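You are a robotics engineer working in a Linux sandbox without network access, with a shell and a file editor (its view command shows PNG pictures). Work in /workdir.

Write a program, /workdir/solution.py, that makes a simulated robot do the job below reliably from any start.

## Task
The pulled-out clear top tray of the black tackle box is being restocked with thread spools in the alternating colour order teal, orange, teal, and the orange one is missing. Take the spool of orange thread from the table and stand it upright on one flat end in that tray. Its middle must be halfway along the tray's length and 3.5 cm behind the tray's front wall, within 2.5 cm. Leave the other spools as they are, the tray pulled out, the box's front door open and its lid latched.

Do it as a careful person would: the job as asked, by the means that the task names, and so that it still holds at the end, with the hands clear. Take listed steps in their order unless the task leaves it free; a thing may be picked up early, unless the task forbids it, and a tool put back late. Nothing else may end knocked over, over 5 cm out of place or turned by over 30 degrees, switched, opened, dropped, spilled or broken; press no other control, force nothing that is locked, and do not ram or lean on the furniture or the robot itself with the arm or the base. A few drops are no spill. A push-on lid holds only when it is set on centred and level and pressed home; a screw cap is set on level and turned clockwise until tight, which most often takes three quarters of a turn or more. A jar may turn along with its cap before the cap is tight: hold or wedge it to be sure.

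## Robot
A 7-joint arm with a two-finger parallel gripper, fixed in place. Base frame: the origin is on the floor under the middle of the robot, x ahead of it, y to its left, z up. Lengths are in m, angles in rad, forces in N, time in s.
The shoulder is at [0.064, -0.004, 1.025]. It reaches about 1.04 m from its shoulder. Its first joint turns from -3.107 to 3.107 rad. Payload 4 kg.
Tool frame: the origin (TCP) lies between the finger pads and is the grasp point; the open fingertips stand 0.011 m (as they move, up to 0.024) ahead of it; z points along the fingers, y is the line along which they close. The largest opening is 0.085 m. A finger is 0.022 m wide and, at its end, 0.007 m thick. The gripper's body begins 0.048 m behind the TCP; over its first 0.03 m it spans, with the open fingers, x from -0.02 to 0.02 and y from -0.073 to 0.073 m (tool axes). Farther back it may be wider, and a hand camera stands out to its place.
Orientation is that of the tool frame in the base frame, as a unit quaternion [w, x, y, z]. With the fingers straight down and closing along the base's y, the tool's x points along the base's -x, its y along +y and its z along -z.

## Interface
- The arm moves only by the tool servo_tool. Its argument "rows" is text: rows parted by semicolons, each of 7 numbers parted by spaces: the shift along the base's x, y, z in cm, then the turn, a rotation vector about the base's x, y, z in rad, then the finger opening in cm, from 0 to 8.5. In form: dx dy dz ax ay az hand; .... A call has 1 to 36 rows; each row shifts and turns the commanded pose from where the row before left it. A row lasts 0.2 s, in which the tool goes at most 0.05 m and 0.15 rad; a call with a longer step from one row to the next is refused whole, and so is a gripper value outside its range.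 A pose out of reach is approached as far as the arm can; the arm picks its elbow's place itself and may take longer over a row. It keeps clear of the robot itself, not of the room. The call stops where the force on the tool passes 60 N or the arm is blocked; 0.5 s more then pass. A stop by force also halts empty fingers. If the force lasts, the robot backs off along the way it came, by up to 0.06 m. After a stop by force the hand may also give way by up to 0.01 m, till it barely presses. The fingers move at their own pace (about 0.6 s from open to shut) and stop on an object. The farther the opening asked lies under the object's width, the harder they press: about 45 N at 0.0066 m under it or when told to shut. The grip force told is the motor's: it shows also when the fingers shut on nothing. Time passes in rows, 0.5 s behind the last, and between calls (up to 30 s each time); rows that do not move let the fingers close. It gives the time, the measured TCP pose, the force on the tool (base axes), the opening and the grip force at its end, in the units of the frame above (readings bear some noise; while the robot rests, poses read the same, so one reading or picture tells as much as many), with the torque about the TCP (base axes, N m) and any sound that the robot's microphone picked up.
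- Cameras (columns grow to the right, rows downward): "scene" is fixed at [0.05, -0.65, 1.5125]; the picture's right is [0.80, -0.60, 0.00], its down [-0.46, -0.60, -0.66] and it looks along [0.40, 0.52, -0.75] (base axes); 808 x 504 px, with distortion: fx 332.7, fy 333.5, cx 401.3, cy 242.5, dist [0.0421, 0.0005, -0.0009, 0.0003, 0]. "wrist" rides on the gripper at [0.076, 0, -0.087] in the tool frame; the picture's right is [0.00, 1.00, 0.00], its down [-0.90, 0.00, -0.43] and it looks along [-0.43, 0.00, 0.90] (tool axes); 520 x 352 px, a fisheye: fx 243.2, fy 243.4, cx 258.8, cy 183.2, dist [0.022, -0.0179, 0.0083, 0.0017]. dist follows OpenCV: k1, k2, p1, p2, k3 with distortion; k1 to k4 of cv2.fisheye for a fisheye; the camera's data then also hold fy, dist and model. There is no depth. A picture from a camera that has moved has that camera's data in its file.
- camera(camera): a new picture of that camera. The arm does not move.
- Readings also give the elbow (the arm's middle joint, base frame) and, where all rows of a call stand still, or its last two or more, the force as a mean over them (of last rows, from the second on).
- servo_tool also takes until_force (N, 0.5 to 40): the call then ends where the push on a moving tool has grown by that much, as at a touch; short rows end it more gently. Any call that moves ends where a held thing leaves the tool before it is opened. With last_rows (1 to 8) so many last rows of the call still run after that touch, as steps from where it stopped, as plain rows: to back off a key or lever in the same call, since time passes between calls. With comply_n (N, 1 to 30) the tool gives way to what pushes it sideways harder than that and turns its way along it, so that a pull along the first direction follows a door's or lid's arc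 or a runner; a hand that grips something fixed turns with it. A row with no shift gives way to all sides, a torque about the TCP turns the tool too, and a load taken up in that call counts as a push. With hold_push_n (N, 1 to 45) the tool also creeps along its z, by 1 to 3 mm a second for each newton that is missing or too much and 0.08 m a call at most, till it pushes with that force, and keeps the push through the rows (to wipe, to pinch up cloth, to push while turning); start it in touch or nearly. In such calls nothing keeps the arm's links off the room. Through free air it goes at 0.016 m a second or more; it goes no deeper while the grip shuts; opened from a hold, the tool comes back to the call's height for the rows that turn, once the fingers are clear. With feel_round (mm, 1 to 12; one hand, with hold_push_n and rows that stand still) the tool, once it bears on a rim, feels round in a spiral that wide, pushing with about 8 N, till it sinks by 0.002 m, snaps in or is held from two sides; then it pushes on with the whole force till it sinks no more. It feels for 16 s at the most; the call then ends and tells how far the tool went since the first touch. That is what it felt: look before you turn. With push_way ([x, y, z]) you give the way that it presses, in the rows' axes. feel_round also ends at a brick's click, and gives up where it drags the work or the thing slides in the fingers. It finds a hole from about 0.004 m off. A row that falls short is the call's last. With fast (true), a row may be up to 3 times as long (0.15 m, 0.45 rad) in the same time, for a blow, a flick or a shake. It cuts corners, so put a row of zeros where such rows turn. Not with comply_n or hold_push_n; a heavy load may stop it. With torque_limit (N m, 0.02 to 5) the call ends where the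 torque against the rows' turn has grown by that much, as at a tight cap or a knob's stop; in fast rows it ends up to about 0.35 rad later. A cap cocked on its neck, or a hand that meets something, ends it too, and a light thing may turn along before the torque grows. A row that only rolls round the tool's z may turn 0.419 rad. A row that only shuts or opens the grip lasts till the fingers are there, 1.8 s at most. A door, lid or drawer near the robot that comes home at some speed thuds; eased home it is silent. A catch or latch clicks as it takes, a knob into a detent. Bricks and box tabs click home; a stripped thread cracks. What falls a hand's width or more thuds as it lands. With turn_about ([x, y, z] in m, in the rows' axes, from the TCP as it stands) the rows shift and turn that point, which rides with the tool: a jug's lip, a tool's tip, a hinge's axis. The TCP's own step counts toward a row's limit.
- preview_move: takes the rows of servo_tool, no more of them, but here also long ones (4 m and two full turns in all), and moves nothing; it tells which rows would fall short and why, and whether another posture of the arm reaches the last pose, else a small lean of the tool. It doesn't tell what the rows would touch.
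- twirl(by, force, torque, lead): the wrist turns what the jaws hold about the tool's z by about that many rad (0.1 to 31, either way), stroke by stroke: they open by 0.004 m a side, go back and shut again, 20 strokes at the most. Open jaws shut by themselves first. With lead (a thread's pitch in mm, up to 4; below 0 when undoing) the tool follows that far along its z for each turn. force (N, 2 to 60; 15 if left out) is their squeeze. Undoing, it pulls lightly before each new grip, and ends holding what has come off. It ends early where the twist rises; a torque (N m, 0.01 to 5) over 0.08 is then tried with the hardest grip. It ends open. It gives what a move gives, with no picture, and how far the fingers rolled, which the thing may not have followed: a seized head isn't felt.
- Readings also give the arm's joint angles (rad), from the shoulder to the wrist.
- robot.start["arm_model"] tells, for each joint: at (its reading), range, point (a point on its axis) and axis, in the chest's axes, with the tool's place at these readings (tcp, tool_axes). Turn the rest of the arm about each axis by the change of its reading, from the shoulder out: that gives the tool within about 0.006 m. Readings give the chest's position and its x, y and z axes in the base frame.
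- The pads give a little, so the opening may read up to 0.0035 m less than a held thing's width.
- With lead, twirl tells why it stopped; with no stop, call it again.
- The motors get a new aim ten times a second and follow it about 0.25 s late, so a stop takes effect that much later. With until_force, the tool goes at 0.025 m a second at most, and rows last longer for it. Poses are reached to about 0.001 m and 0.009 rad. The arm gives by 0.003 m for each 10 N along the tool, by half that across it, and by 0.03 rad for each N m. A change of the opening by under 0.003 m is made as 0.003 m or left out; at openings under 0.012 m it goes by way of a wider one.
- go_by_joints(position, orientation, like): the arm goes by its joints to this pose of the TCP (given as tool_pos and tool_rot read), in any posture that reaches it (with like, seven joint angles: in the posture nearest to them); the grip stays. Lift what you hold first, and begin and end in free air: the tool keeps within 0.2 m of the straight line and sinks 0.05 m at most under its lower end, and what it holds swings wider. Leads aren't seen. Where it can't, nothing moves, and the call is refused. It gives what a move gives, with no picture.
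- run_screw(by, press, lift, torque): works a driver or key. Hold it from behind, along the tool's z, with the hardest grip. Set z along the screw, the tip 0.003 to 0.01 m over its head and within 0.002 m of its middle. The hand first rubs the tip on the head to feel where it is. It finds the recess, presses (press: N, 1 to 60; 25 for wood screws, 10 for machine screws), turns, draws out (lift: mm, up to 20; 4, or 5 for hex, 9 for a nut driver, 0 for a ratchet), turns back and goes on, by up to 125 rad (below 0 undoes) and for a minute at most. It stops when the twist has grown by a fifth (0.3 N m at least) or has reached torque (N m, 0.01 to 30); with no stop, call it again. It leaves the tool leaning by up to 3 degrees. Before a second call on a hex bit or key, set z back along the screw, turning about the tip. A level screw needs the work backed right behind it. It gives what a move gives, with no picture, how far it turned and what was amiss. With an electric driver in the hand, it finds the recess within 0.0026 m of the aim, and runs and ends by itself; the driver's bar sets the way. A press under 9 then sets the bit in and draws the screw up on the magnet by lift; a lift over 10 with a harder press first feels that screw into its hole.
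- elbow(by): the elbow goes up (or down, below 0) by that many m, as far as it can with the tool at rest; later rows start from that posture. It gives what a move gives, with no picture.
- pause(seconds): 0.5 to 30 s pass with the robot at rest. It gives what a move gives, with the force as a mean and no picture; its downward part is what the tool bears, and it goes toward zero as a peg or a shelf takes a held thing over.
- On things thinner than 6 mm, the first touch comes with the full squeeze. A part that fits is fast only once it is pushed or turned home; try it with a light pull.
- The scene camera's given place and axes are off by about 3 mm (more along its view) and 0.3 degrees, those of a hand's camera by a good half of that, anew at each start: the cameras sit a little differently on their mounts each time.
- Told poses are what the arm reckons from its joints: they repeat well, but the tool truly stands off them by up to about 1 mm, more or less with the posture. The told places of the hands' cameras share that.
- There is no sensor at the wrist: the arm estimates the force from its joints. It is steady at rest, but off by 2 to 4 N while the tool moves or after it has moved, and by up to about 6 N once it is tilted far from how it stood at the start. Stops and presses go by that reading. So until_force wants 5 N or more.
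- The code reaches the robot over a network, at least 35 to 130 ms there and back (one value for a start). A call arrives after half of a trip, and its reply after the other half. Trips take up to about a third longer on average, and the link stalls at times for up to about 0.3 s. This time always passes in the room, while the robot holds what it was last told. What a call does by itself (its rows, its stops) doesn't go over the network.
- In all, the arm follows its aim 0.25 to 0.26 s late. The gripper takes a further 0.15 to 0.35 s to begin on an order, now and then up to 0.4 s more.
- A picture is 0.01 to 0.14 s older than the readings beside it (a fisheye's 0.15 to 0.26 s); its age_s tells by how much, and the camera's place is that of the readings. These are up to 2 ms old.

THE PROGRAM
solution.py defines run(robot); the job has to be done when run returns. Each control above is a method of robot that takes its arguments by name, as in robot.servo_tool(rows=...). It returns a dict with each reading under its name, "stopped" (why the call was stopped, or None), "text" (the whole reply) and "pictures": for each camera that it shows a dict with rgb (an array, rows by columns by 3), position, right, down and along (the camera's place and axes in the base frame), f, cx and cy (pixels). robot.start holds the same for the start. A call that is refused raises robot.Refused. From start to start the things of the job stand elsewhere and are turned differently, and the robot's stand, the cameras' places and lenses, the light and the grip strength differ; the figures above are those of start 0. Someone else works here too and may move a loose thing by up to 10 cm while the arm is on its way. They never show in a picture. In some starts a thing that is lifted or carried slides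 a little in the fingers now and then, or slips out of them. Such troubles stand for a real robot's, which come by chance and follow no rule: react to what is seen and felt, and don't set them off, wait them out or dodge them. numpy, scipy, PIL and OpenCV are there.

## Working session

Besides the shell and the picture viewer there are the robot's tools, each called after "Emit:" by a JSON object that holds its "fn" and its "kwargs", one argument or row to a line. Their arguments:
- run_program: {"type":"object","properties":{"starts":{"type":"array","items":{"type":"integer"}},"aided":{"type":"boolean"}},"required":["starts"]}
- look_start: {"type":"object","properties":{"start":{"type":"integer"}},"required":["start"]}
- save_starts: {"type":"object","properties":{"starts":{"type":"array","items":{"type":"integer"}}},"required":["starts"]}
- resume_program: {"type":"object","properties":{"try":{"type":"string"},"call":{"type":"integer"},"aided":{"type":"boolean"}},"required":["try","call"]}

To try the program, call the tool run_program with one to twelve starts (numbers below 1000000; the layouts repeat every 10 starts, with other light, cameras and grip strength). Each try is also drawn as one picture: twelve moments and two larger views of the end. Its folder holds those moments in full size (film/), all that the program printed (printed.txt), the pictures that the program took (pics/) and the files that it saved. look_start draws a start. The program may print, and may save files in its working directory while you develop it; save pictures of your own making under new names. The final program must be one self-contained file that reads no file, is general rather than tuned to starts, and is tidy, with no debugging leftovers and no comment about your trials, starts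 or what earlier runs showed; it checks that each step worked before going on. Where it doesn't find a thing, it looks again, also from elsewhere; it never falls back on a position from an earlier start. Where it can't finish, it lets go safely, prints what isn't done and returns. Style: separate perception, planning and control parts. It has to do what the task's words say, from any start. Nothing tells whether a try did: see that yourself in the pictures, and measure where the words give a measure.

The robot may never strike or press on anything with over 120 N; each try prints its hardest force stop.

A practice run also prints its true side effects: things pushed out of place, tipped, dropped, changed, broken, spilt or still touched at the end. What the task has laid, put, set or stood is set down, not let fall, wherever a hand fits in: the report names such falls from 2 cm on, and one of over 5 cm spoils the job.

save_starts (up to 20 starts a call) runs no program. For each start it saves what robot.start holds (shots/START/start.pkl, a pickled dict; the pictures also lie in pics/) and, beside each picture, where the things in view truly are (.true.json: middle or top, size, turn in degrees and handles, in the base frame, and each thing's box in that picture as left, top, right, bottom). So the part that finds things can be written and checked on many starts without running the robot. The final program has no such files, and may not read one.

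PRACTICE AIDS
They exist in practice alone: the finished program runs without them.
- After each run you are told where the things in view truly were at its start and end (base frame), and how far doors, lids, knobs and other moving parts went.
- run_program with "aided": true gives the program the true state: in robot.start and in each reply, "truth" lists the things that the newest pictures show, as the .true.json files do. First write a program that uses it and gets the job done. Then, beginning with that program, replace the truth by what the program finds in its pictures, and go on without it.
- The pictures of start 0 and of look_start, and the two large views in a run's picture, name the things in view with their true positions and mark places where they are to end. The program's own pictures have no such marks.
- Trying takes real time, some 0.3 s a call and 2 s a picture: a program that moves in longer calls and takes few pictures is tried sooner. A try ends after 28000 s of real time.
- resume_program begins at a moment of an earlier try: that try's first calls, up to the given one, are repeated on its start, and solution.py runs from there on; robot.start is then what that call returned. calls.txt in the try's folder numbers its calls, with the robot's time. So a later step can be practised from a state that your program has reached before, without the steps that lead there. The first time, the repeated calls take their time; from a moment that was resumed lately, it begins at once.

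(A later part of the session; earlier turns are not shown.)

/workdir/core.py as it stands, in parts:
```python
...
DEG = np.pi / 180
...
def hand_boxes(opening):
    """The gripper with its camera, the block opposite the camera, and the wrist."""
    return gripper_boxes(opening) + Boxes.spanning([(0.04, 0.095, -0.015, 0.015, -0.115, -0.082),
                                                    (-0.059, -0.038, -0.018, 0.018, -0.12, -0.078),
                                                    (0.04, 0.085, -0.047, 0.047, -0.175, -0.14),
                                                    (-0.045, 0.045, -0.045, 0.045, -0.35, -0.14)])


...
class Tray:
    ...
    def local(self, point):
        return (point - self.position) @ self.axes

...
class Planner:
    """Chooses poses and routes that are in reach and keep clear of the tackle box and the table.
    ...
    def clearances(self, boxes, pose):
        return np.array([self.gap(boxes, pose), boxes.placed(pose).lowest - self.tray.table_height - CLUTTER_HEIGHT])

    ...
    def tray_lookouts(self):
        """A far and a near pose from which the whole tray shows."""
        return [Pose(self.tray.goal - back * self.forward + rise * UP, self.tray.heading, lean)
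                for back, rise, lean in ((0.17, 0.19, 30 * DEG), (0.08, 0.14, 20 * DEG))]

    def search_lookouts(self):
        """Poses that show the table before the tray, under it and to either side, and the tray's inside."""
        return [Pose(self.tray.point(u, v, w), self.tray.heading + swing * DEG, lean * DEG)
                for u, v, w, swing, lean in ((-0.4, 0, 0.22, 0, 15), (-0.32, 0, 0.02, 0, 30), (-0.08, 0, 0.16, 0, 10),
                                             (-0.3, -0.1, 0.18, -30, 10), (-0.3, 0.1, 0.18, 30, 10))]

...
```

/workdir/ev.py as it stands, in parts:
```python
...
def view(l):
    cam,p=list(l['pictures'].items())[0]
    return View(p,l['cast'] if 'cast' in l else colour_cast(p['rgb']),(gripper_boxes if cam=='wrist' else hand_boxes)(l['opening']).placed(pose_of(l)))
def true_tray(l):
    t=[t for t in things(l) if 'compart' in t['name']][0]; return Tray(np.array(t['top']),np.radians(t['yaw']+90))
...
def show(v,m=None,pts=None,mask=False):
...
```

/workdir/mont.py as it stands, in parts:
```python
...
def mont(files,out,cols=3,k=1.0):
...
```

```bash
cd /workdir && sed -n 800,1200p core.py; cat mk.sh harness.py drops.py sc.py ev.py
```

```text
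        for heading, lean, beyond, opening in product(headings, leans, (0, 0.006), (0.062, 0.046)):
            grasp = Grasp(grasp_pose(spool, heading, lean, beyond), opening)
            hand = hand_boxes(opening)
            gap = min(hand.placed(pose).gap(obstacles) for pose in grasp.stand_off.steps_to(grasp.pose, 0.02, 1))
            if gap > 0.003:
                cost = grasp_effort(spool, grasp.pose) + 0.15 * self.awkwardness(grasp.pose) + 50 * beyond \
                    + 15 * (0.062 - opening) + 1.5 * ramp(gap, 0.012, 0.003) \
                    + 8 * ground.clutter_under(hand.placed(grasp.pose)) + 2 * sum(map(grasp.is_like, failed))
                options.append((cost, grasp))
        for _, grasp in sorted(options, key=lambda option: option[0])[:80]:
            if stops := self.route(start, grasp.stand_off, hand_boxes(grasp.opening), then=[grasp.pose]):
                return grasp, stops
        raise Trouble("there is no room to take the spool")

    def lift(self, pose, held):
        """Straight up, unless there is more room backwards along the fingers."""
        boxes = loaded_hand(held)
        ways = pose.shifted(CARRY_HEIGHT * UP), pose.drawn_back(CARRY_HEIGHT)
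        return max(ways, key=lambda end: min(TRAVEL_MARGIN, *(self.gap(boxes, step) for step in pose.steps_to(end, 0.015, 1))))

    def release_in_tray(self, held):
        """The pose that stands the held spool on the goal, or None if it cannot stand there."""
        for lean in righting_lean(held) + np.array([0, -4, 4, -8, 8]) * DEG:
            pose = release_pose(held, self.tray.goal, self.tray.heading, lean)
            gap = min(loaded_hand(held).placed(step).gap(self.tray.walls) for step in (pose, pose.shifted(CARRY_HEIGHT * UP)))
            if lean > 0 and held.placed(pose).tilt < 12 * DEG and gap > 0.007:
                return pose
        return None

    def release_on_table(self, start, held, ground):
        """A pose that leaves the held spool on bare table, as upright as can be, and the route to above it."""
        lean = np.clip(righting_lean(held), *LEAN_RANGE) if abs(held.axis[1]) < 0.7 else WORK_LEAN
        boxes = loaded_hand(held)
        options = []
        for shift, heading in product(lattice((-0.04, 0, 0.04, 0.08), (-0.05, 0, 0.05), [0]), self.headings()[::2]):
            foot = ground.spool.foot + self.tray.axes @ shift
            pose = release_pose(held, foot, heading, lean)
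            if self.gap(boxes, pose) > 0.03:
                clutter = ground.clutter(rings(foot, (0.02, 0.04, 0.06))) + ground.clutter_under(boxes.placed(pose))
                options.append((8 * clutter + 0.3 * self.awkwardness(pose) + 2 * np.linalg.norm(shift), pose))
        for _, pose in sorted(options, key=lambda option: option[0]):
            above = pose.shifted(CARRY_HEIGHT * UP)
            if stops := self.route(start, above, boxes, then=[pose, pose.drawn_back(CARRY_HEIGHT)]):
                return pose, stops
        raise Trouble("there is no place to stand the spool up")


# ======================================================================================
# Control
# ======================================================================================

class Arm:
    """Moves the tool through poses, works the fingers and takes pictures."""

    def __init__(self, robot):
        self.robot, self.reading = robot, robot.start
        self.grip = WIDE_OPEN
        self.turn = -1 if robot.start["joint angles"][6] > 0 else 1
        self.casts = {"wrist": [], "scene": []}

    @property
    def rotation(self):
        w, x, y, z = self.reading["tool_rot"]
        return Rotation.from_quat([x, y, z, w])

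    @property
    def pose(self):
        axes, middle = self.rotation.as_matrix(), self.turn * np.pi / 2
        heading = middle + wrapped(heading_of(np.cross(axes[:, 1], UP)) - middle)
        return Pose(np.array(self.reading["tool_pos"]), heading, np.arctan2(-axes[2, 0], -axes[2, 2]))

    @property
    def opening(self):
        return self.reading["opening"]

    @property
    def holds(self):
        return self.grip == SHUT and self.opening > 0.015

    def rows(self, poses):
        position, rotation, rows = self.pose.position, self.rotation, []
        for pose in poses:
            target = Rotation.from_matrix(pose.axes)
            rows.append([*(100 * (pose.position - position)), *(target * rotation.inv()).as_rotvec(), 100 * self.grip])
            position, rotation = pose.position, target
        return ";".join(" ".join(f"{number:.4f}" for number in row) for row in rows)

    def can_reach(self, stops):
        rows = self.rows(self.pose.steps_through(stops, 0.15, 0.4))
        return "fall short" not in self.robot.preview_move(rows=rows)["text"]

    def servo(self, rows, **options):
        held = self.holds
        self.reading = self.robot.servo_tool(rows=rows, **options)
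        if held and not self.holds:
            raise Trouble("the spool slipped out of the fingers")

    def move(self, target, step=FREE_STEP):
        """Goes straight to a pose and comes to rest there."""
        poses = self.pose.steps_to(target, step, 0.1)
        for first in range(0, len(poses), 35):
            part = poses[first:first + 35]
            self.servo(self.rows(part + part[-1:]))
            if self.reading["stopped"]:
                raise Trouble(f"the arm {self.reading['stopped']}")
        if np.linalg.norm(self.pose.position - target.position) > 0.008:
            raise Trouble("the arm fell short of its aim")

    def feel_towards(self, target, step, force):
        """Goes slowly to a pose; tells whether a touch ended the move."""
        self.servo(self.rows(self.pose.steps_to(target, step, 0.1)), until_force=force)
        return bool(self.reading["stopped"])

    def set_grip(self, opening):
        self.grip = opening
        self.reading = self.robot.servo_tool(rows=f"0 0 0 0 0 0 {100 * opening:.2f}")

    def unfold(self, pose):
        """Rises, and goes to a pose in the posture in which the hand can lean and turn far."""
        self.move(self.pose.at_height(max(pose.position[2], self.pose.position[2])))
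        x, y, z, w = Rotation.from_matrix(pose.axes).as_quat().tolist()
        posture = [1.3 * self.turn, 0.55, 2.0 * self.turn, 2.1, -0.8 * self.turn, 1.1, -2.2 * self.turn]
        try:
            self.reading = self.robot.go_by_joints(position=pose.position.tolist(), orientation=[w, x, y, z], like=posture)
        except self.robot.Refused:
            self.move(pose)

    def look(self, camera="wrist"):
        picture = self.robot.camera(camera=camera)["pictures"][camera]
        self.casts[camera].append(colour_cast(picture["rgb"]))
        blockers = gripper_boxes(self.opening) if camera == "wrist" else hand_boxes(self.opening)
        return View(picture, np.median(self.casts[camera], axis=0), blockers.placed(self.pose))


class Job:
    """The steps of the job, and what is known of the tray and the spool."""

    def __init__(self, robot):
        self.arm = Arm(robot)
        self.troubles = (Trouble, robot.Refused)
        self.survey = Pose(np.array(robot.start["chest position"]) + [0.4, 0, 0.095], 0.0, 20 * DEG)
        self.planner = None
        self.tray_known = False
        self.last_seen = None
        self.first_ground = None
        self.tried_grasps = []
        self.held = None
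        self.set_down = False

    @property
    def tray(self):
        return self.planner.tray

    @property
    def hand(self):
        return loaded_hand(self.held) if self.arm.holds else hand_boxes(self.arm.opening)

    def follow(self, stops):
        for stop in stops:
            here = self.arm.pose
            if np.linalg.norm(stop.position - here.position) > 0.003 or not np.allclose(stop.axes, here.axes, atol=0.02):
                self.arm.move(stop, CARRY_STEP if self.arm.holds else FREE_STEP)

    def go(self, pose):
        stops = self.planner.route(self.arm.pose, pose, self.hand) if self.planner else [pose]
        if not stops:
            raise Trouble("there is no clear way for the hand")
        self.follow(stops)

    def look_from(self, pose):
        self.go(pose)
        return self.arm.look()

    # ---------------------------------------------------------------------------- the tray

    def adopt(self, tray):
        self.planner = Planner(tray, self.arm.turn, self.arm.can_reach)

    def search_tray(self):
        """Looks round until the tray shows; gives the view that shows it."""
        for swing, rise in ((0, 0), (30, 0), (-30, 0), (0, 0.1)):
            position = self.survey.position + (rise + 0.05 * abs(np.sign(swing))) * UP
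            view = self.look_from(Pose(position, swing * DEG, self.survey.lean))
            tray = find_tray(view)
            if tray and tray.match > 0.65:
                self.adopt(tray)
                return view
        raise Trouble("the tray is not to be seen")

    def measure_tray(self):
        views = [] if self.tray_known else [self.search_tray()]
        self.tray_known = False
        for index, slack in enumerate((0.1, 0.02)):
            views.append(self.look_from(self.planner.tray_lookouts()[index]))
            tray = fit_tray(views, self.tray, slack)
            if tray.match < 0.6:
                raise Trouble("the tray is not where it seemed to be")
            self.adopt(tray)
        self.tray_known = True

    # --------------------------------------------------------------------------- the spool

    def inspect(self, point):
        """Looks at a place from two sides until both show a spool at rest; gives its Ground, or None."""
        for _ in range(5):
            views, headings = [], self.tray.heading + self.arm.turn * np.array([-25, 5, 40, 70]) * DEG
            for _ in range(2):
                stops = self.planner.close_look(self.arm.pose, point, headings)
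                if not stops:
                    return None
                self.follow(stops)
                views.append(self.arm.look())
                headings = stops[-1].heading + self.arm.turn * np.array([50, 30, 80]) * DEG
            near = [spool for view in views[::-1] for spool in spool_sightings(view, self.tray)
                    if np.linalg.norm(spool.centre - point) < 0.2 and likelihood(spool) > 0.62]
            if not near:
                return None
            spool = resting_spool(views, near[0].centre, self.tray)
            if spool and np.linalg.norm(spool.centre - point) < 0.08:
                return Ground(views, spool)
            point = near[0].centre
        return None

    def candidates(self):
        """Places where the spool may be, from ever more lookouts; the doubtful ones come last."""
        if self.last_seen is not None:
            yield self.last_seen
        sightings = []
        for pose in self.planner.search_lookouts():
            if self.planner.route(self.arm.pose, pose, self.hand):
                sightings += [spool_sightings(view, self.tray) for view in (self.look_from(pose), self.arm.look("scene"))]
                yield from (place for rating, place in rated_places(sightings[-2:], self.tray) if rating > 0.78)
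        yield from (place for _, place in rated_places(sightings[::2] + sightings[-1:], self.tray)[:6])

    def locate_spool(self):
        tried = []
        for place in self.candidates():
            if all(np.linalg.norm(place - other) > 0.015 for other in tried):
                tried.append(place)
                if ground := self.inspect(place):
                    self.last_seen = ground.spool.centre
                    self.first_ground = self.first_ground or ground
                    return ground
        self.last_seen = None
        raise Trouble("the orange spool is not to be seen")

    def close_in(self, ground):
        """Brings the open fingers round the spool; gives the spool there, or None if it has moved away."""
        grasp, stops = self.planner.grasp(self.arm.pose, ground, self.tried_grasps)
        self.tried_grasps.append(grasp)
        self.arm.set_grip(grasp.opening)
        self.follow(stops)
        shift = drift(self.arm.look(), ground.spool, self.tray)
        if np.linalg.norm(shift) > 0.009:
            return None
        spool, pose = replace(ground.spool, centre=ground.spool.centre + shift), grasp.pose.shifted(shift)
        self.arm.feel_towards(pose, 0.005, force=8)
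        if np.linalg.norm(self.arm.pose.position - pose.position) > 0.006:
            raise Trouble("a finger met something beside the spool")
        shift = drift(self.arm.look(), spool, self.tray)
        return replace(spool, centre=spool.centre + shift) if np.linalg.norm(shift) < 0.007 else None

    def pick(self, spool):
        self.set_down = False
        self.arm.set_grip(SHUT)
        if not self.arm.holds:
            raise Trouble("the fingers closed on nothing")
        self.held = settled_in_jaws(spool.seen_from(self.arm.pose))
        self.last_seen = None
        self.arm.move(self.planner.lift(self.arm.pose, self.held), CARRY_STEP)
        self.tried_grasps.clear()

    def plan_release(self):
        """Looks at how the spool sits in the fingers; gives the pose that stands it on the goal, or None."""
        held = held_spool(self.arm.look(), self.arm.pose, self.held, self.tray)
        self.held = held or self.held
        return held and self.planner.release_in_tray(held)

    def deliver(self):
        """Carries the spool over the front wall to the goal; one that cannot stand there goes to the table."""
        release = self.plan_release()
        for short_of_goal in (0.09, 0.0):
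            if release:
                self.go(release.shifted(CARRY_HEIGHT * UP - short_of_goal * self.planner.forward))
                release = self.plan_release()
        if release:
            self.set_spool_down(release)
            self.set_down = True
        else:
            self.put_on_table()

    def put_on_table(self):
        release, stops = self.planner.release_on_table(self.arm.pose, self.held, self.first_ground)
        self.follow(stops)
        self.set_spool_down(release)

    def set_spool_down(self, release):
        """Lowers the spool until it bears on its support, lets go and withdraws."""
        self.arm.move(release.shifted(0.014 * UP), CARRY_STEP)
        for _ in range(3):
            if not self.arm.feel_towards(release.shifted(-0.012 * UP), TOUCH_STEP, force=5):
                raise Trouble("the spool found no support")
            if self.arm.pose.position[2] < release.position[2] + 0.006:
                break
        self.last_seen = self.held.placed(self.arm.pose).centre
        self.arm.set_grip(RELEASE_OPENING)
        self.arm.move(self.arm.pose.drawn_back(CARRY_HEIGHT + 0.005), CARRY_STEP)

    # ----------------------------------------------------------------------------- the job

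    def get_clear(self):
        """Takes the hand out of a tight place, and opens it unless it holds the spool."""
        pose = self.arm.pose
        tight = self.planner and self.planner.clearances(self.hand, pose).min() < 0.008
        if tight:
            self.arm.move(self.planner.lift(pose, self.held) if self.arm.holds else pose.drawn_back(CARRY_HEIGHT), CARRY_STEP)
        if not self.arm.holds and self.arm.grip != WIDE_OPEN:
            self.arm.set_grip(WIDE_OPEN)

    def attempt(self):
        """Checks the result, or takes the spool one move further; tells whether the job is done."""
        self.get_clear()
        self.measure_tray()
        for _ in range(5):
            if self.arm.holds:
                break
            self.get_clear()
            ground = self.locate_spool()
            if self.set_down and self.tray.has_at_goal(ground.spool):
                self.go(self.planner.tray_lookouts()[0])
                return True
            if spool := self.close_in(ground):
                self.pick(spool)
        if self.arm.holds:
            self.deliver()
        return False

    def give_up(self):
        """Leaves a held spool on the table, or else on what is under it, and takes the hand away."""
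        print("Not done: the orange spool was not seen standing upright at its place in the tray.")
        with suppress(*self.troubles):
            self.get_clear()
            if self.arm.holds:
                self.put_on_table()
        with suppress(*self.troubles):
            if self.arm.holds:
                self.arm.feel_towards(self.arm.pose.at_height(self.tray.table_height), 0.012, force=6)
                self.arm.set_grip(RELEASE_OPENING)
            self.get_clear()
            self.go(self.survey)

    def run(self):
        self.arm.unfold(self.survey)
        for _ in range(ATTEMPTS):
            try:
                if self.attempt():
                    print("Done: the orange spool stands upright at its place in the tray.")
                    return
            except self.troubles as trouble:
                print(f"Looking again: {trouble}.")
        self.give_up()


def run(robot):
    Job(robot).run()
#!/bin/bash
# mk.sh [extra files]: solution.py = core + harness (+ extras);  mk.sh final: core alone
cd /workdir
if [ "$1" = final ]; then cp core.py solution.py; else cat core.py harness.py "$@" > solution.py; fi
python3 -m py_compile solution.py

# ---- dev harness ----
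import pickle as _pk, time as _tm
_LOG=[]; _OUT=open('trace.txt','w')
def _p(*a): print(*a,file=_OUT,flush=True)
def _f(x):
    if isinstance(x,Pose): return 'P(%s h%.0f l%.0f)'%(np.round(x.position,3).tolist(),x.heading/DEG,x.lean/DEG)
    if isinstance(x,Spool): return 'S(%s ax%s t%.0f m%.2f)'%(np.round(x.centre,4).tolist(),np.round(x.axis,2).tolist(),x.tilt/DEG,x.match)
    if isinstance(x,Tray): return 'T(%s h%.1f m%.2f)'%(np.round(x.position,4).tolist(),x.heading/DEG,x.match)
    if isinstance(x,Ground): return _f(x.spool)
    if isinstance(x,Grasp): return _f(x.pose)+' o%.3f'%x.opening
    if isinstance(x,np.ndarray): return str(np.round(x,4).tolist())
    if isinstance(x,(list,tuple)): return '['+', '.join(map(_f,x[:4]))+']'
    if isinstance(x,(float,bool,str,np.bool_)) or x is None: return str(x)
    return '.'
def _wrap(owner,name,args=True):
    fn=getattr(owner,name) if owner else globals()[name]
    def w(*a,**k):
        t=_tm.process_time()
        try: r=fn(*a,**k)
        except Exception as e: _p(name,'RAISED',e); raise
        extra=''
        if owner is Arm: R=a[0].reading; extra='@%s t=%s F=%s o=%s'%(_f(a[0].pose),R['time'],R['ft_force'],R['opening'])
        _p(name,_f(a[1:] if owner else a) if args else '','->',_f(r),extra,'%.1fs'%(_tm.process_time()-t)); return r
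    setattr(owner,name,w) if owner else globals().__setitem__(name,w)
for n in('fit_tray','spool_sightings','drift','held_spool','resting_spool'): _wrap(None,n,False)
for n in('move','feel_towards','set_grip','unfold'): _wrap(Arm,n)
for n in('grasp','release_in_tray','release_on_table'): _wrap(Planner,n,False)
for n in('inspect',): _wrap(Job,n)
_look=Arm.look
def _look2(self,camera='wrist'):
    cam=self.robot.camera; got={}
    class R:
        def camera(s,**k): got['r']=cam(**k); return got['r']
    rb=self.robot; self.robot=R()
    try: v=_look(self,camera)
    finally: self.robot=rb
    _LOG.append({**{k:x for k,x in self.reading.items() if k not in('pictures','arm_model')},**got['r'],'cast':np.median(self.casts[camera],axis=0),'tag':str(len(_LOG))}); _p('look',camera,len(_LOG)-1)
    return v
Arm.look=_look2
_run=run
def run(robot):
    try: _run(robot)
    finally: _pk.dump(_LOG,open('log.pkl','wb'))

# ---- dev: deliberate drops ----
def _truth(job,first=0):
    out=None
    for l in _LOG[first:]:
        T=l['truth']; T=T['things'] if isinstance(T,dict) else T
        for t in T[:1]:
            c=job.tray.local(np.array(t.get('centre',[9,9,9])))
            other=[(-0.04,0.1,0.013),(-0.04,-0.1,0.013),(-0.3216,0.105,-0.097)]
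            if 'spool' in t['name'] and c[0]<0.05 and all(np.linalg.norm(c-o)>0.012 for o in other):
                out='uvw%s t%s y%s'%(np.round(c*1000).astype(int).tolist(),t['tilt'],t['yaw'])
                if first: return out
    return out
def _run(robot):
    rng=np.random.default_rng(int(robot.start['tool_pos'][0]*1e4)+SEED)
    job=Job(robot); job.arm.unfold(job.survey)
    for k in range(NDROPS):
        try:
            job.get_clear(); job.measure_tray()
            for _ in range(4):
                job.get_clear()
                if sp:=job.close_in(job.locate_spool()): job.pick(sp); break
            u,v,w,lean,head=SCENARIO(rng,k)
            pose=Pose(job.tray.point(u,v,w),job.tray.heading+job.arm.turn*head*DEG,lean*DEG)
            job.go(pose); job.arm.set_grip(0.06)
            job.arm.reading=robot.pause(seconds=1)
        except job.troubles as e:
            print(k,'setup:',e)
            if job.arm.holds: job.arm.set_grip(0.06)
        _p('=========== DROP',k); t0=job.arm.reading['time']; job.last_seen=None; job.set_down=False; job.tried_grasps=[]
        first=len(_LOG); notes=[]; ok=False
        for n in range(ATTEMPTS):
            try:
                if job.attempt(): ok=True; break
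            except job.troubles as e: notes.append(str(e)[:60])
        print(k,'dropped',_truth(job,first),'->','OK' if ok else 'FAILED',n+1,'passes %.0fs'%(job.arm.reading['time']-t0),notes,_truth(job))
        if not ok: job.give_up(); return
SEED=2; NDROPS=4
def SCENARIO(rng,k):
    return rng.uniform(-0.19,-0.13),rng.uniform(-0.03,0.03),rng.uniform(-0.01,0.07),rng.uniform(-15,45),rng.uniform(-10,20)
import glob,pickle,time,sys,numpy as np,cv2
import core as S
from core import *
def things(l):
    T=l['truth']; return T['things'] if isinstance(T,dict) else T
def pose_of(l):
    q=l['tool_rot']; R=Rotation.from_quat([*q[1:],q[0]]).as_matrix()
    return Pose(np.array(l['tool_pos']),heading_of(np.cross(R[:,1],UP)),np.arctan2(-R[2,0],-R[2,2]))
def view(l):
    cam,p=list(l['pictures'].items())[0]
    return View(p,l['cast'] if 'cast' in l else colour_cast(p['rgb']),(gripper_boxes if cam=='wrist' else hand_boxes)(l['opening']).placed(pose_of(l)))
def true_tray(l):
    t=[t for t in things(l) if 'compart' in t['name']][0]; return Tray(np.array(t['top']),np.radians(t['yaw']+90))
def logs(pat='runs/004_start*'):
    for d in sorted(glob.glob(pat)): yield d.split('_')[-1],pickle.load(open(d+'/log.pkl','rb'))
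from mont import mont
def show(v,m=None,pts=None,mask=False):
    im=np.clip(v.colour[...,::-1],0,255).astype(np.uint8).copy() if m is None else cv2.cvtColor((m*255).astype(np.uint8),cv2.COLOR_GRAY2BGR)
    if mask:
        px=np.array(list(product(range(2,v.size[0],6),range(2,v.size[1],6))))
        hid=~v.shows(v.position+0.3*v.rays(px))
        for p in px[hid]: im[p[1],p[0]]=(0,255,0)
    if pts is not None:
        for u in v.project(pts): cv2.circle(im,tuple(np.round(u).astype(int).tolist()),1,(0,0,255),-1)
    return im
```

```bash
cd /workdir && ls runs/009_start14 && grep -n "====" runs/009_start14/trace.txt && awk '/DROP 2/{f=1} f' runs/009_start14/trace.txt | cut -c1-200 | head -70
```

```text
calls.txt
film
film.png
log.pkl
pics
printed.txt
solution.py
trace.txt
38:=========== DROP 0
195:=========== DROP 1
287:=========== DROP 2
=========== DROP 2
set_grip [0.085] -> None @P([0.811, -0.077, 0.937] h7 l17) t=268.9 F=[1.1, 0.2, 0.0] o=0.0848 0.0s
move [P([0.657, -0.093, 1.051] h6 l30), 0.035] -> None @P([0.657, -0.092, 1.052] h6 l30) t=271.0 F=[2.9, 0.7, 0.8] o=0.0848 0.0s
look wrist 63
fit_tray  -> T([0.8647, -0.0689, 0.8615] h6.5 m0.87)  0.2s
move [P([0.746, -0.082, 1.002] h6 l20), 0.035] -> None @P([0.746, -0.082, 1.002] h7 l20) t=272.8 F=[1.4, 0.6, 1.1] o=0.0848 0.0s
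look wrist 64
fit_tray  -> T([0.8653, -0.0693, 0.8611] h6.7 m0.82)  0.3s
move [P([0.468, -0.116, 1.081] h7 l15), 0.035] -> None @P([0.468, -0.115, 1.081] h6 l15) t=276.0 F=[1.6, 0.5, 1.2] o=0.0848 0.0s
look wrist 65
look scene 66
spool_sightings  -> [S([0.3814, -0.2261, 0.7641] ax[0.07, -0.97, 0.23] t77 m0.70), S([0.4036, -0.499, 0.7641] ax[0.41, 0.89, -0.17] t80 m0.61), S([0.39, -0.2224, 0.7645] ax[-0.02, 0.98, 0.21] t78 m0.5
spool_sightings  -> []  0.5s
move [P([0.547, -0.106, 0.881] h7 l30), 0.035] -> None @P([0.548, -0.107, 0.881] h7 l30) t=280.7 F=[2.5, 0.4, 1.1] o=0.0848 0.0s
look wrist 67
look scene 68
spool_sightings  -> [S([0.5652, -0.2927, 0.7654] ax[-0.44, 0.48, 0.76] t40 m0.51)]  0.1s
spool_sightings  -> [S([0.7949, -0.0977, 0.8748] ax[0.15, 0.8, 0.59] t54 m0.53)]  0.4s
move [P([0.579, -0.203, 1.041] h-23 l10), 0.035] -> None @P([0.578, -0.203, 1.041] h-23 l10) t=284.1 F=[1.2, -0.3, 0.3] o=0.0848 0.0s
look wrist 69
look scene 70
spool_sightings  -> []  0.6s
spool_sightings  -> []  0.4s
move [P([0.556, -0.005, 1.041] h37 l10), 0.035] -> None @P([0.555, -0.006, 1.042] h37 l10) t=288.5 F=[0.6, -0.3, 1.2] o=0.0848 0.0s
look wrist 71
look scene 72
spool_sightings  -> []  0.1s
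spool_sightings  -> []  0.5s
move [P([0.364, -0.237, 0.889] h32 l10), 0.035] -> None @P([0.365, -0.237, 0.889] h31 l10) t=292.7 F=[0.9, -0.2, 1.1] o=0.0848 0.0s
look wrist 73
move [P([0.353, -0.217, 0.854] h-18 l10), 0.035] -> None @P([0.353, -0.217, 0.854] h-18 l10) t=295.4 F=[0.9, 1.4, 0.9] o=0.0848 0.0s
look wrist 74
spool_sightings  -> [S([0.2681, -0.4775, 0.7636] ax[-0.64, 0.69, 0.32] t71 m0.78)]  1.3s
spool_sightings  -> [S([0.5895, -0.5396, 0.764] ax[-0.49, 0.5, 0.71] t44 m0.59)]  1.9s
inspect [[0.3814, -0.2261, 0.7641]] -> None  3.3s
move [P([0.658, -0.094, 1.051] h7 l30), 0.035] -> None @P([0.658, -0.093, 1.051] h7 l30) t=301.8 F=[1.6, 0.1, 0.6] o=0.0848 0.0s
look wrist 75
fit_tray  -> T([0.8663, -0.0704, 0.8602] h7.1 m0.86)  0.2s
move [P([0.748, -0.085, 1.0] h7 l20), 0.035] -> None @P([0.748, -0.085, 1.0] h7 l20) t=303.6 F=[1.1, -0.2, 0.5] o=0.0848 0.0s
look wrist 76
fit_tray  -> T([0.8649, -0.0693, 0.8605] h6.9 m0.81)  0.3s
move [P([0.468, -0.118, 1.08] h7 l15), 0.035] -> None @P([0.467, -0.117, 1.081] h7 l16) t=306.7 F=[3.1, -0.3, 0.2] o=0.0848 0.0s
look wrist 77
look scene 78
spool_sightings  -> [S([0.4165, -0.2198, 0.7633] ax[0.4, -0.88, -0.27] t75 m0.71), S([0.392, -0.2231, 0.7638] ax[-0.0, 0.97, 0.25] t76 m0.45), S([0.4051, -0.227, 0.7639] ax[-0.02, 0.93, -0.38] t68 m0.
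spool_sightings  -> []  0.4s
move [P([0.547, -0.108, 0.88] h7 l30), 0.035] -> None @P([0.548, -0.108, 0.881] h7 l30) t=311.2 F=[0.7, 0.2, 2.9] o=0.0848 0.0s
look wrist 79
look scene 80
spool_sightings  -> [S([0.5673, -0.2957, 0.7626] ax[-0.48, 0.46, 0.74] t42 m0.49)]  0.2s
spool_sightings  -> []  0.5s
move [P([0.579, -0.205, 1.04] h-23 l10), 0.035] -> None @P([0.579, -0.204, 1.04] h-23 l10) t=314.8 F=[2.0, 0.2, 0.8] o=0.0848 0.0s
look wrist 81
look scene 82
spool_sightings  -> []  0.6s
spool_sightings  -> []  0.5s
move [P([0.555, -0.006, 1.04] h37 l10), 0.035] -> None @P([0.554, -0.007, 1.04] h37 l10) t=319.3 F=[1.7, 0.4, 0.8] o=0.0848 0.0s
look wrist 83
look scene 84
spool_sightings  -> []  0.1s
spool_sightings  -> []  0.4s
move [P([0.4, -0.23, 0.888] h32 l10), 0.035] -> None @P([0.4, -0.23, 0.888] h32 l10) t=323.1 F=[0.8, 0.6, 1.6] o=0.0848 0.0s
look wrist 85
move [P([0.388, -0.211, 0.853] h-18 l10), 0.035] -> None @P([0.389, -0.21, 0.854] h-18 l10) t=325.9 F=[1.0, -0.5, 1.2] o=0.0848 0.0s
look wrist 86
spool_sightings  -> [S([0.2921, -0.4706, 0.7633] ax[-0.42, 0.85, 0.31] t72 m0.67)]  1.4s
spool_sightings  -> []  1.6s
inspect [[0.4165, -0.2198, 0.7633]] -> None  3.1s
move [P([0.657, -0.095, 1.05] h7 l30), 0.035] -> None @P([0.657, -0.095, 1.05] h7 l30) t=332.2 F=[1.8, 0.6, 0.0] o=0.0848 0.0s
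look wrist 87
```

```bash
cd /workdir && cat runs/009_start2/printed.txt | cut -c1-300; awk '/DROP 3/{f=1} f' runs/009_start2/trace.txt | grep -vE "^(look|spool_sight|drift)" | cut -c1-220 | head -70; cat mont.py
```

```text
0 dropped uvw[-335, -10, -96] t0 y-110.0 -> OK 2 passes 62s [] uvw[-40, 4, 14] t0 y-21.0
1 dropped uvw[-216, 13, -94] t90 y95.0 -> OK 3 passes 102s [] uvw[-38, 2, 14] t0 y-110.0
2 dropped uvw[-161, 29, -96] t0 y-114.0 -> OK 2 passes 62s [] uvw[-36, 3, 14] t0 y-27.0
3 dropped uvw[-125, 3, -89] t36 y-62.0 -> OK 3 passes 94s [] uvw[-39, 4, 14] t0 y-87.0
=========== DROP 3
set_grip [0.085] -> None @P([0.722, -0.044, 0.907] h-4 l16) t=356.9 F=[-0.9, -0.2, 1.8] o=0.0853 0.0s
move [P([0.651, -0.048, 1.055] h8 l30), 0.035] -> None @P([0.65, -0.048, 1.055] h7 l30) t=358.9 F=[-0.8, 1.0, 0.8] o=0.0853 0.0s
fit_tray  -> T([0.8592, -0.0208, 0.8644] h7.4 m0.87)  0.2s
move [P([0.741, -0.036, 1.004] h7 l20), 0.035] -> None @P([0.742, -0.036, 1.004] h7 l20) t=360.8 F=[-0.5, -0.8, 0.8] o=0.0853 0.0s
fit_tray  -> T([0.8585, -0.0206, 0.8643] h7.5 m0.83)  0.2s
move [P([0.462, -0.073, 1.084] h8 l15), 0.035] -> None @P([0.461, -0.073, 1.085] h8 l15) t=364.2 F=[-0.5, 0.5, 1.0] o=0.0853 0.0s
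move [P([0.656, -0.073, 0.837] h33 l10), 0.035] -> None @P([0.655, -0.074, 0.838] h32 l10) t=371.3 F=[-0.7, -0.3, 1.1] o=0.0853 0.0s
move [P([0.712, -0.01, 0.857] h-17 l10), 0.035] -> None @P([0.712, -0.01, 0.858] h-18 l10) t=374.3 F=[-2.3, -0.3, 2.2] o=0.0853 0.0s
resting_spool  -> S([0.734, -0.0362, 0.7748] ax[0.52, 0.11, 0.84] t32 m0.91)  0.4s
inspect [[0.7408, -0.0192, 0.767]] -> S([0.734, -0.0362, 0.7748] ax[0.52, 0.11, 0.84] t32 m0.91)  1.1s
grasp  -> [P([0.729, -0.037, 0.786] h12 l20) o0.062, [P([0.713, -0.041, 0.831] h12 l20)]]  0.5s
set_grip [0.062] -> None @P([0.712, -0.01, 0.858] h-17 l10) t=377.4 F=[-2.3, -0.3, 2.1] o=0.0624 0.0s
move [P([0.713, -0.041, 0.831] h12 l20), 0.035] -> None @P([0.713, -0.04, 0.831] h12 l20) t=379.4 F=[-0.7, -1.0, 0.8] o=0.0624 0.0s
feel_towards [P([0.73, -0.037, 0.786] h12 l20), 0.005] -> False @P([0.731, -0.036, 0.786] h12 l20) t=382.2 F=[0.7, 0.0, 2.6] o=0.0624 0.0s
set_grip [0.0] -> None @P([0.731, -0.036, 0.786] h11 l20) t=384.2 F=[-1.3, -0.4, 2.5] o=0.0304 0.0s
move [P([0.715, -0.04, 0.831] h11 l20), 0.02] -> None @P([0.714, -0.039, 0.832] h11 l20) t=385.6 F=[-1.4, 0.4, 1.2] o=0.0304 0.0s
held_spool  -> S([-0.0001, -0.0021, 0.0134] ax[-0.79, -0.0, -0.61] t52 m0.00)  0.1s
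release_in_tray  -> None  0.0s
release_on_table  -> [P([0.581, -0.047, 0.778] h15 l45), [P([0.581, -0.047, 0.823] h15 l45)]]  0.2s
move [P([0.581, -0.047, 0.823] h15 l45), 0.02] -> None @P([0.58, -0.048, 0.822] h15 l45) t=388.4 F=[0.1, -0.3, 1.3] o=0.0304 0.0s
move [P([0.581, -0.047, 0.792] h15 l45), 0.02] -> None @P([0.582, -0.046, 0.792] h15 l45) t=389.7 F=[-1.0, 0.0, 1.6] o=0.0304 0.0s
feel_towards [P([0.581, -0.047, 0.766] h15 l45), 0.002] -> True @P([0.581, -0.047, 0.78] h15 l45) t=392.2 F=[-1.2, -0.1, 2.0] o=0.0304 0.0s
set_grip [0.052] -> None @P([0.581, -0.047, 0.78] h15 l45) t=393.6 F=[-0.9, 0.1, 1.4] o=0.0525 0.0s
move [P([0.533, -0.06, 0.83] h15 l45), 0.02] -> None @P([0.533, -0.06, 0.83] h15 l45) t=395.2 F=[0.7, -0.1, 0.1] o=0.0525 0.0s
set_grip [0.085] -> None @P([0.533, -0.06, 0.83] h15 l45) t=396.7 F=[0.7, -0.1, 0.0] o=0.0853 0.0s
move [P([0.651, -0.048, 1.054] h8 l30), 0.035] -> None @P([0.651, -0.047, 1.055] h7 l30) t=399.4 F=[-0.8, -1.2, -1.0] o=0.0853 0.0s
fit_tray  -> T([0.8591, -0.0208, 0.8645] h7.5 m0.87)  0.2s
move [P([0.741, -0.036, 1.004] h8 l20), 0.035] -> None @P([0.742, -0.036, 1.003] h7 l20) t=401.3 F=[-2.0, -1.7, 0.7] o=0.0853 0.0s
fit_tray  -> T([0.8585, -0.0203, 0.8647] h7.6 m0.82)  0.2s
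move [P([0.565, -0.063, 0.861] h33 l10), 0.035] -> None @P([0.566, -0.064, 0.861] h32 l10) t=404.1 F=[0.5, 0.4, -0.3] o=0.0853 0.0s
move [P([0.562, -0.037, 0.861] h-17 l10), 0.035] -> None @P([0.563, -0.037, 0.861] h-17 l10) t=407.1 F=[-1.9, -2.4, 1.1] o=0.0853 0.0s
resting_spool  -> S([0.5874, -0.046, 0.7677] ax[0.0, 0.0, 1.0] t0 m0.86)  0.6s
inspect [[0.5907, -0.0465, 0.7706]] -> S([0.5874, -0.046, 0.7677] ax[0.0, 0.0, 1.0] t0 m0.86)  1.5s
grasp  -> [P([0.582, -0.05, 0.786] h38 l25) o0.062, [P([0.566, -0.063, 0.831] h38 l25)]]  0.5s
set_grip [0.062] -> None @P([0.563, -0.037, 0.861] h-17 l10) t=410.5 F=[-2.0, -2.4, 1.1] o=0.0624 0.0s
move [P([0.566, -0.063, 0.831] h38 l25), 0.035] -> None @P([0.565, -0.063, 0.831] h38 l25) t=413.4 F=[-0.6, -0.8, 2.1] o=0.0624 0.0s
feel_towards [P([0.583, -0.049, 0.786] h38 l25), 0.005] -> False @P([0.584, -0.049, 0.785] h37 l25) t=416.4 F=[-0.3, 0.2, 2.6] o=0.0624 0.0s
set_grip [0.0] -> None @P([0.584, -0.049, 0.785] h37 l25) t=418.6 F=[-0.3, 0.2, 2.5] o=0.032 0.0s
move [P([0.584, -0.049, 0.83] h37 l25), 0.02] -> None @P([0.583, -0.049, 0.83] h37 l25) t=420.0 F=[0.0, 0.3, -0.9] o=0.032 0.0s
held_spool  -> S([0.0032, -0.0013, 0.0191] ax[-0.42, 0.0, -0.91] t25 m0.00)  0.1s
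release_in_tray  -> P([0.814, -0.025, 0.896] h8 l25)  0.0s
move [P([0.725, -0.037, 0.941] h8 l25), 0.02] -> None @P([0.725, -0.036, 0.942] h7 l25) t=423.2 F=[-1.5, 0.0, 0.6] o=0.032 0.0s
held_spool  -> S([0.0032, -0.0022, 0.0191] ax[-0.42, 0.0, -0.91] t25 m0.00)  0.1s
release_in_tray  -> P([0.814, -0.024, 0.896] h8 l25)  0.0s
move [P([0.814, -0.024, 0.941] h8 l25), 0.02] -> None @P([0.815, -0.024, 0.942] h7 l25) t=425.5 F=[-2.0, -0.3, 0.5] o=0.032 0.0s
held_spool  -> S([0.0034, -0.002, 0.0192] ax[-0.42, -0.0, -0.91] t25 m0.00)  0.1s
release_in_tray  -> P([0.815, -0.024, 0.897] h8 l25)  0.0s
move [P([0.815, -0.024, 0.911] h8 l25), 0.02] -> None @P([0.815, -0.024, 0.91] h8 l25) t=426.9 F=[-0.7, 0.2, 2.4] o=0.032 0.0s
feel_towards [P([0.815, -0.024, 0.885] h8 l25), 0.002] -> True @P([0.814, -0.023, 0.896] h8 l25) t=429.7 F=[-2.0, -1.0, 3.4] o=0.032 0.0s
set_grip [0.052] -> None @P([0.814, -0.023, 0.896] h8 l25) t=431.0 F=[-1.8, -1.1, 2.8] o=0.0525 0.0s
move [P([0.791, -0.026, 0.946] h8 l25), 0.02] -> None @P([0.791, -0.027, 0.946] h8 l25) t=432.4 F=[-0.3, -0.7, 0.7] o=0.0525 0.0s
set_grip [0.085] -> None @P([0.792, -0.027, 0.945] h8 l25) t=433.7 F=[-0.5, -1.4, 1.0] o=0.0853 0.0s
move [P([0.651, -0.048, 1.055] h8 l30), 0.035] -> None @P([0.651, -0.048, 1.054] h7 l30) t=435.8 F=[-0.6, -0.6, 1.6] o=0.0853 0.0s
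fit_tray  -> T([0.8591, -0.0209, 0.8645] h7.5 m0.86)  0.2s
move [P([0.741, -0.036, 1.005] h7 l20), 0.035] -> None @P([0.741, -0.036, 1.004] h8 l20) t=437.9 F=[-1.0, -1.6, 1.1] o=0.0853 0.0s
fit_tray  -> T([0.8588, -0.0209, 0.8645] h7.5 m0.81)  0.2s
move [P([0.789, -0.026, 0.967] h2 l10), 0.035] -> None @P([0.789, -0.027, 0.967] h2 l10) t=442.3 F=[-0.2, -0.9, 1.8] o=0.0853 0.0s
move [P([0.779, 0.02, 0.957] h-48 l10), 0.035] -> None @P([0.78, 0.021, 0.957] h-47 l10) t=445.2 F=[-0.8, -1.0, 0.3] o=0.0853 0.0s
resting_spool  -> S([0.8189, -0.0245, 0.8773] ax[0.0, 0.0, 1.0] t0 m0.89)  0.5s
inspect [[0.8192, -0.0243, 0.8767]] -> S([0.8189, -0.0245, 0.8773] ax[0.0, 0.0, 1.0] t0 m0.89)  1.1s
move [P([0.652, -0.048, 1.054] h7 l30), 0.035] -> None @P([0.65, -0.048, 1.055] h7 l30) t=449.6 F=[-1.2, 0.7, 1.7] o=0.0853 0.0s
import sys,glob,cv2,numpy as np
def mont(files,out,cols=3,k=1.0):
    ims=[]
    for f in files:
        i=cv2.imread(f) if isinstance(f,str) else f
        if k!=1: i=cv2.resize(i,None,fx=k,fy=k,interpolation=cv2.INTER_CUBIC if k>1 else cv2.INTER_AREA)
        if isinstance(f,str): cv2.putText(i,f.split('/')[-3][-10:]+' '+f.split('/')[-1][:3],(4,14),0,0.5,(0,255,0),1)
        ims.append(i)
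    h=max(i.shape[0] for i in ims); w=max(i.shape[1] for i in ims)
    ims=[np.pad(i,((0,h-i.shape[0]),(0,w-i.shape[1]),(0,0))) for i in ims]
    while len(ims)%cols: ims.append(np.zeros_like(ims[0]))
    cv2.imwrite(out,np.vstack([np.hstack(ims[i:i+cols]) for i in range(0,len(ims),cols)]))
if __name__=='__main__':
    mont(sorted(glob.glob(sys.argv[1])),sys.argv[2],int(sys.argv[3]) if len(sys.argv)>3 else 3,float(sys.argv[4]) if len(sys.argv)>4 else 1)
```

```bash
cd /workdir && cat > t.py <<'E'
from ev import *
L=pickle.load(open('runs/009_start2/log.pkl','rb'))
last=None
for i,l in enumerate(L):
    try: t=true_tray(l)
    except Exception as e: continue
    k=(tuple(np.round(t.position,3)),round(t.heading/DEG))
    if k!=last: print(i,l['time'],k); last=k
L=pickle.load(open('runs/009_start14/log.pkl','rb'))
t=true_tray(L[63]); P=Planner(t,-1,lambda s:True)
for p in P.search_lookouts()+P.tray_lookouts(): print(np.round(t.local(p.position),3),P.clearances(hand_boxes(0.085),p))
mont([show(view(L[i])) for i in (63,64,65,67)],'pics/m.png',2)
E
python3 t.py; grep -nE "^(====|look)" runs/009_start2/trace.txt | grep -B1 -A1 ====
```

```text
0 7.2 ((np.float64(0.862), np.float64(-0.015), np.float64(0.865)), 7)
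66 294.4 ((np.float64(0.857), np.float64(-0.017), np.float64(0.865)), 8)
69 311.7 ((np.float64(0.858), np.float64(-0.017), np.float64(0.865)), 8)
[-0.4  -0.    0.22] [0.29967604 0.28708103]
[-0.32  0.    0.02] [0.21826009 0.08546972]
[-0.08 -0.    0.16] [0.0624409  0.22782102]
[-0.3  -0.1   0.18] [0.17798693 0.24782102]
[-0.3   0.1   0.18] [0.17798693 0.24782102]
[-0.209 -0.     0.19 ] [0.1926009  0.25546972]
[-0.119 -0.     0.14 ] [0.10709705 0.20643936]
32:look wrist 8
38:=========== DROP 0
41:look wrist 9
--
125:look wrist 29
132:=========== DROP 1
135:look wrist 30
--
257:look wrist 57
264:=========== DROP 2
267:look wrist 58
--
351:look wrist 78
358:=========== DROP 3
361:look wrist 79
```

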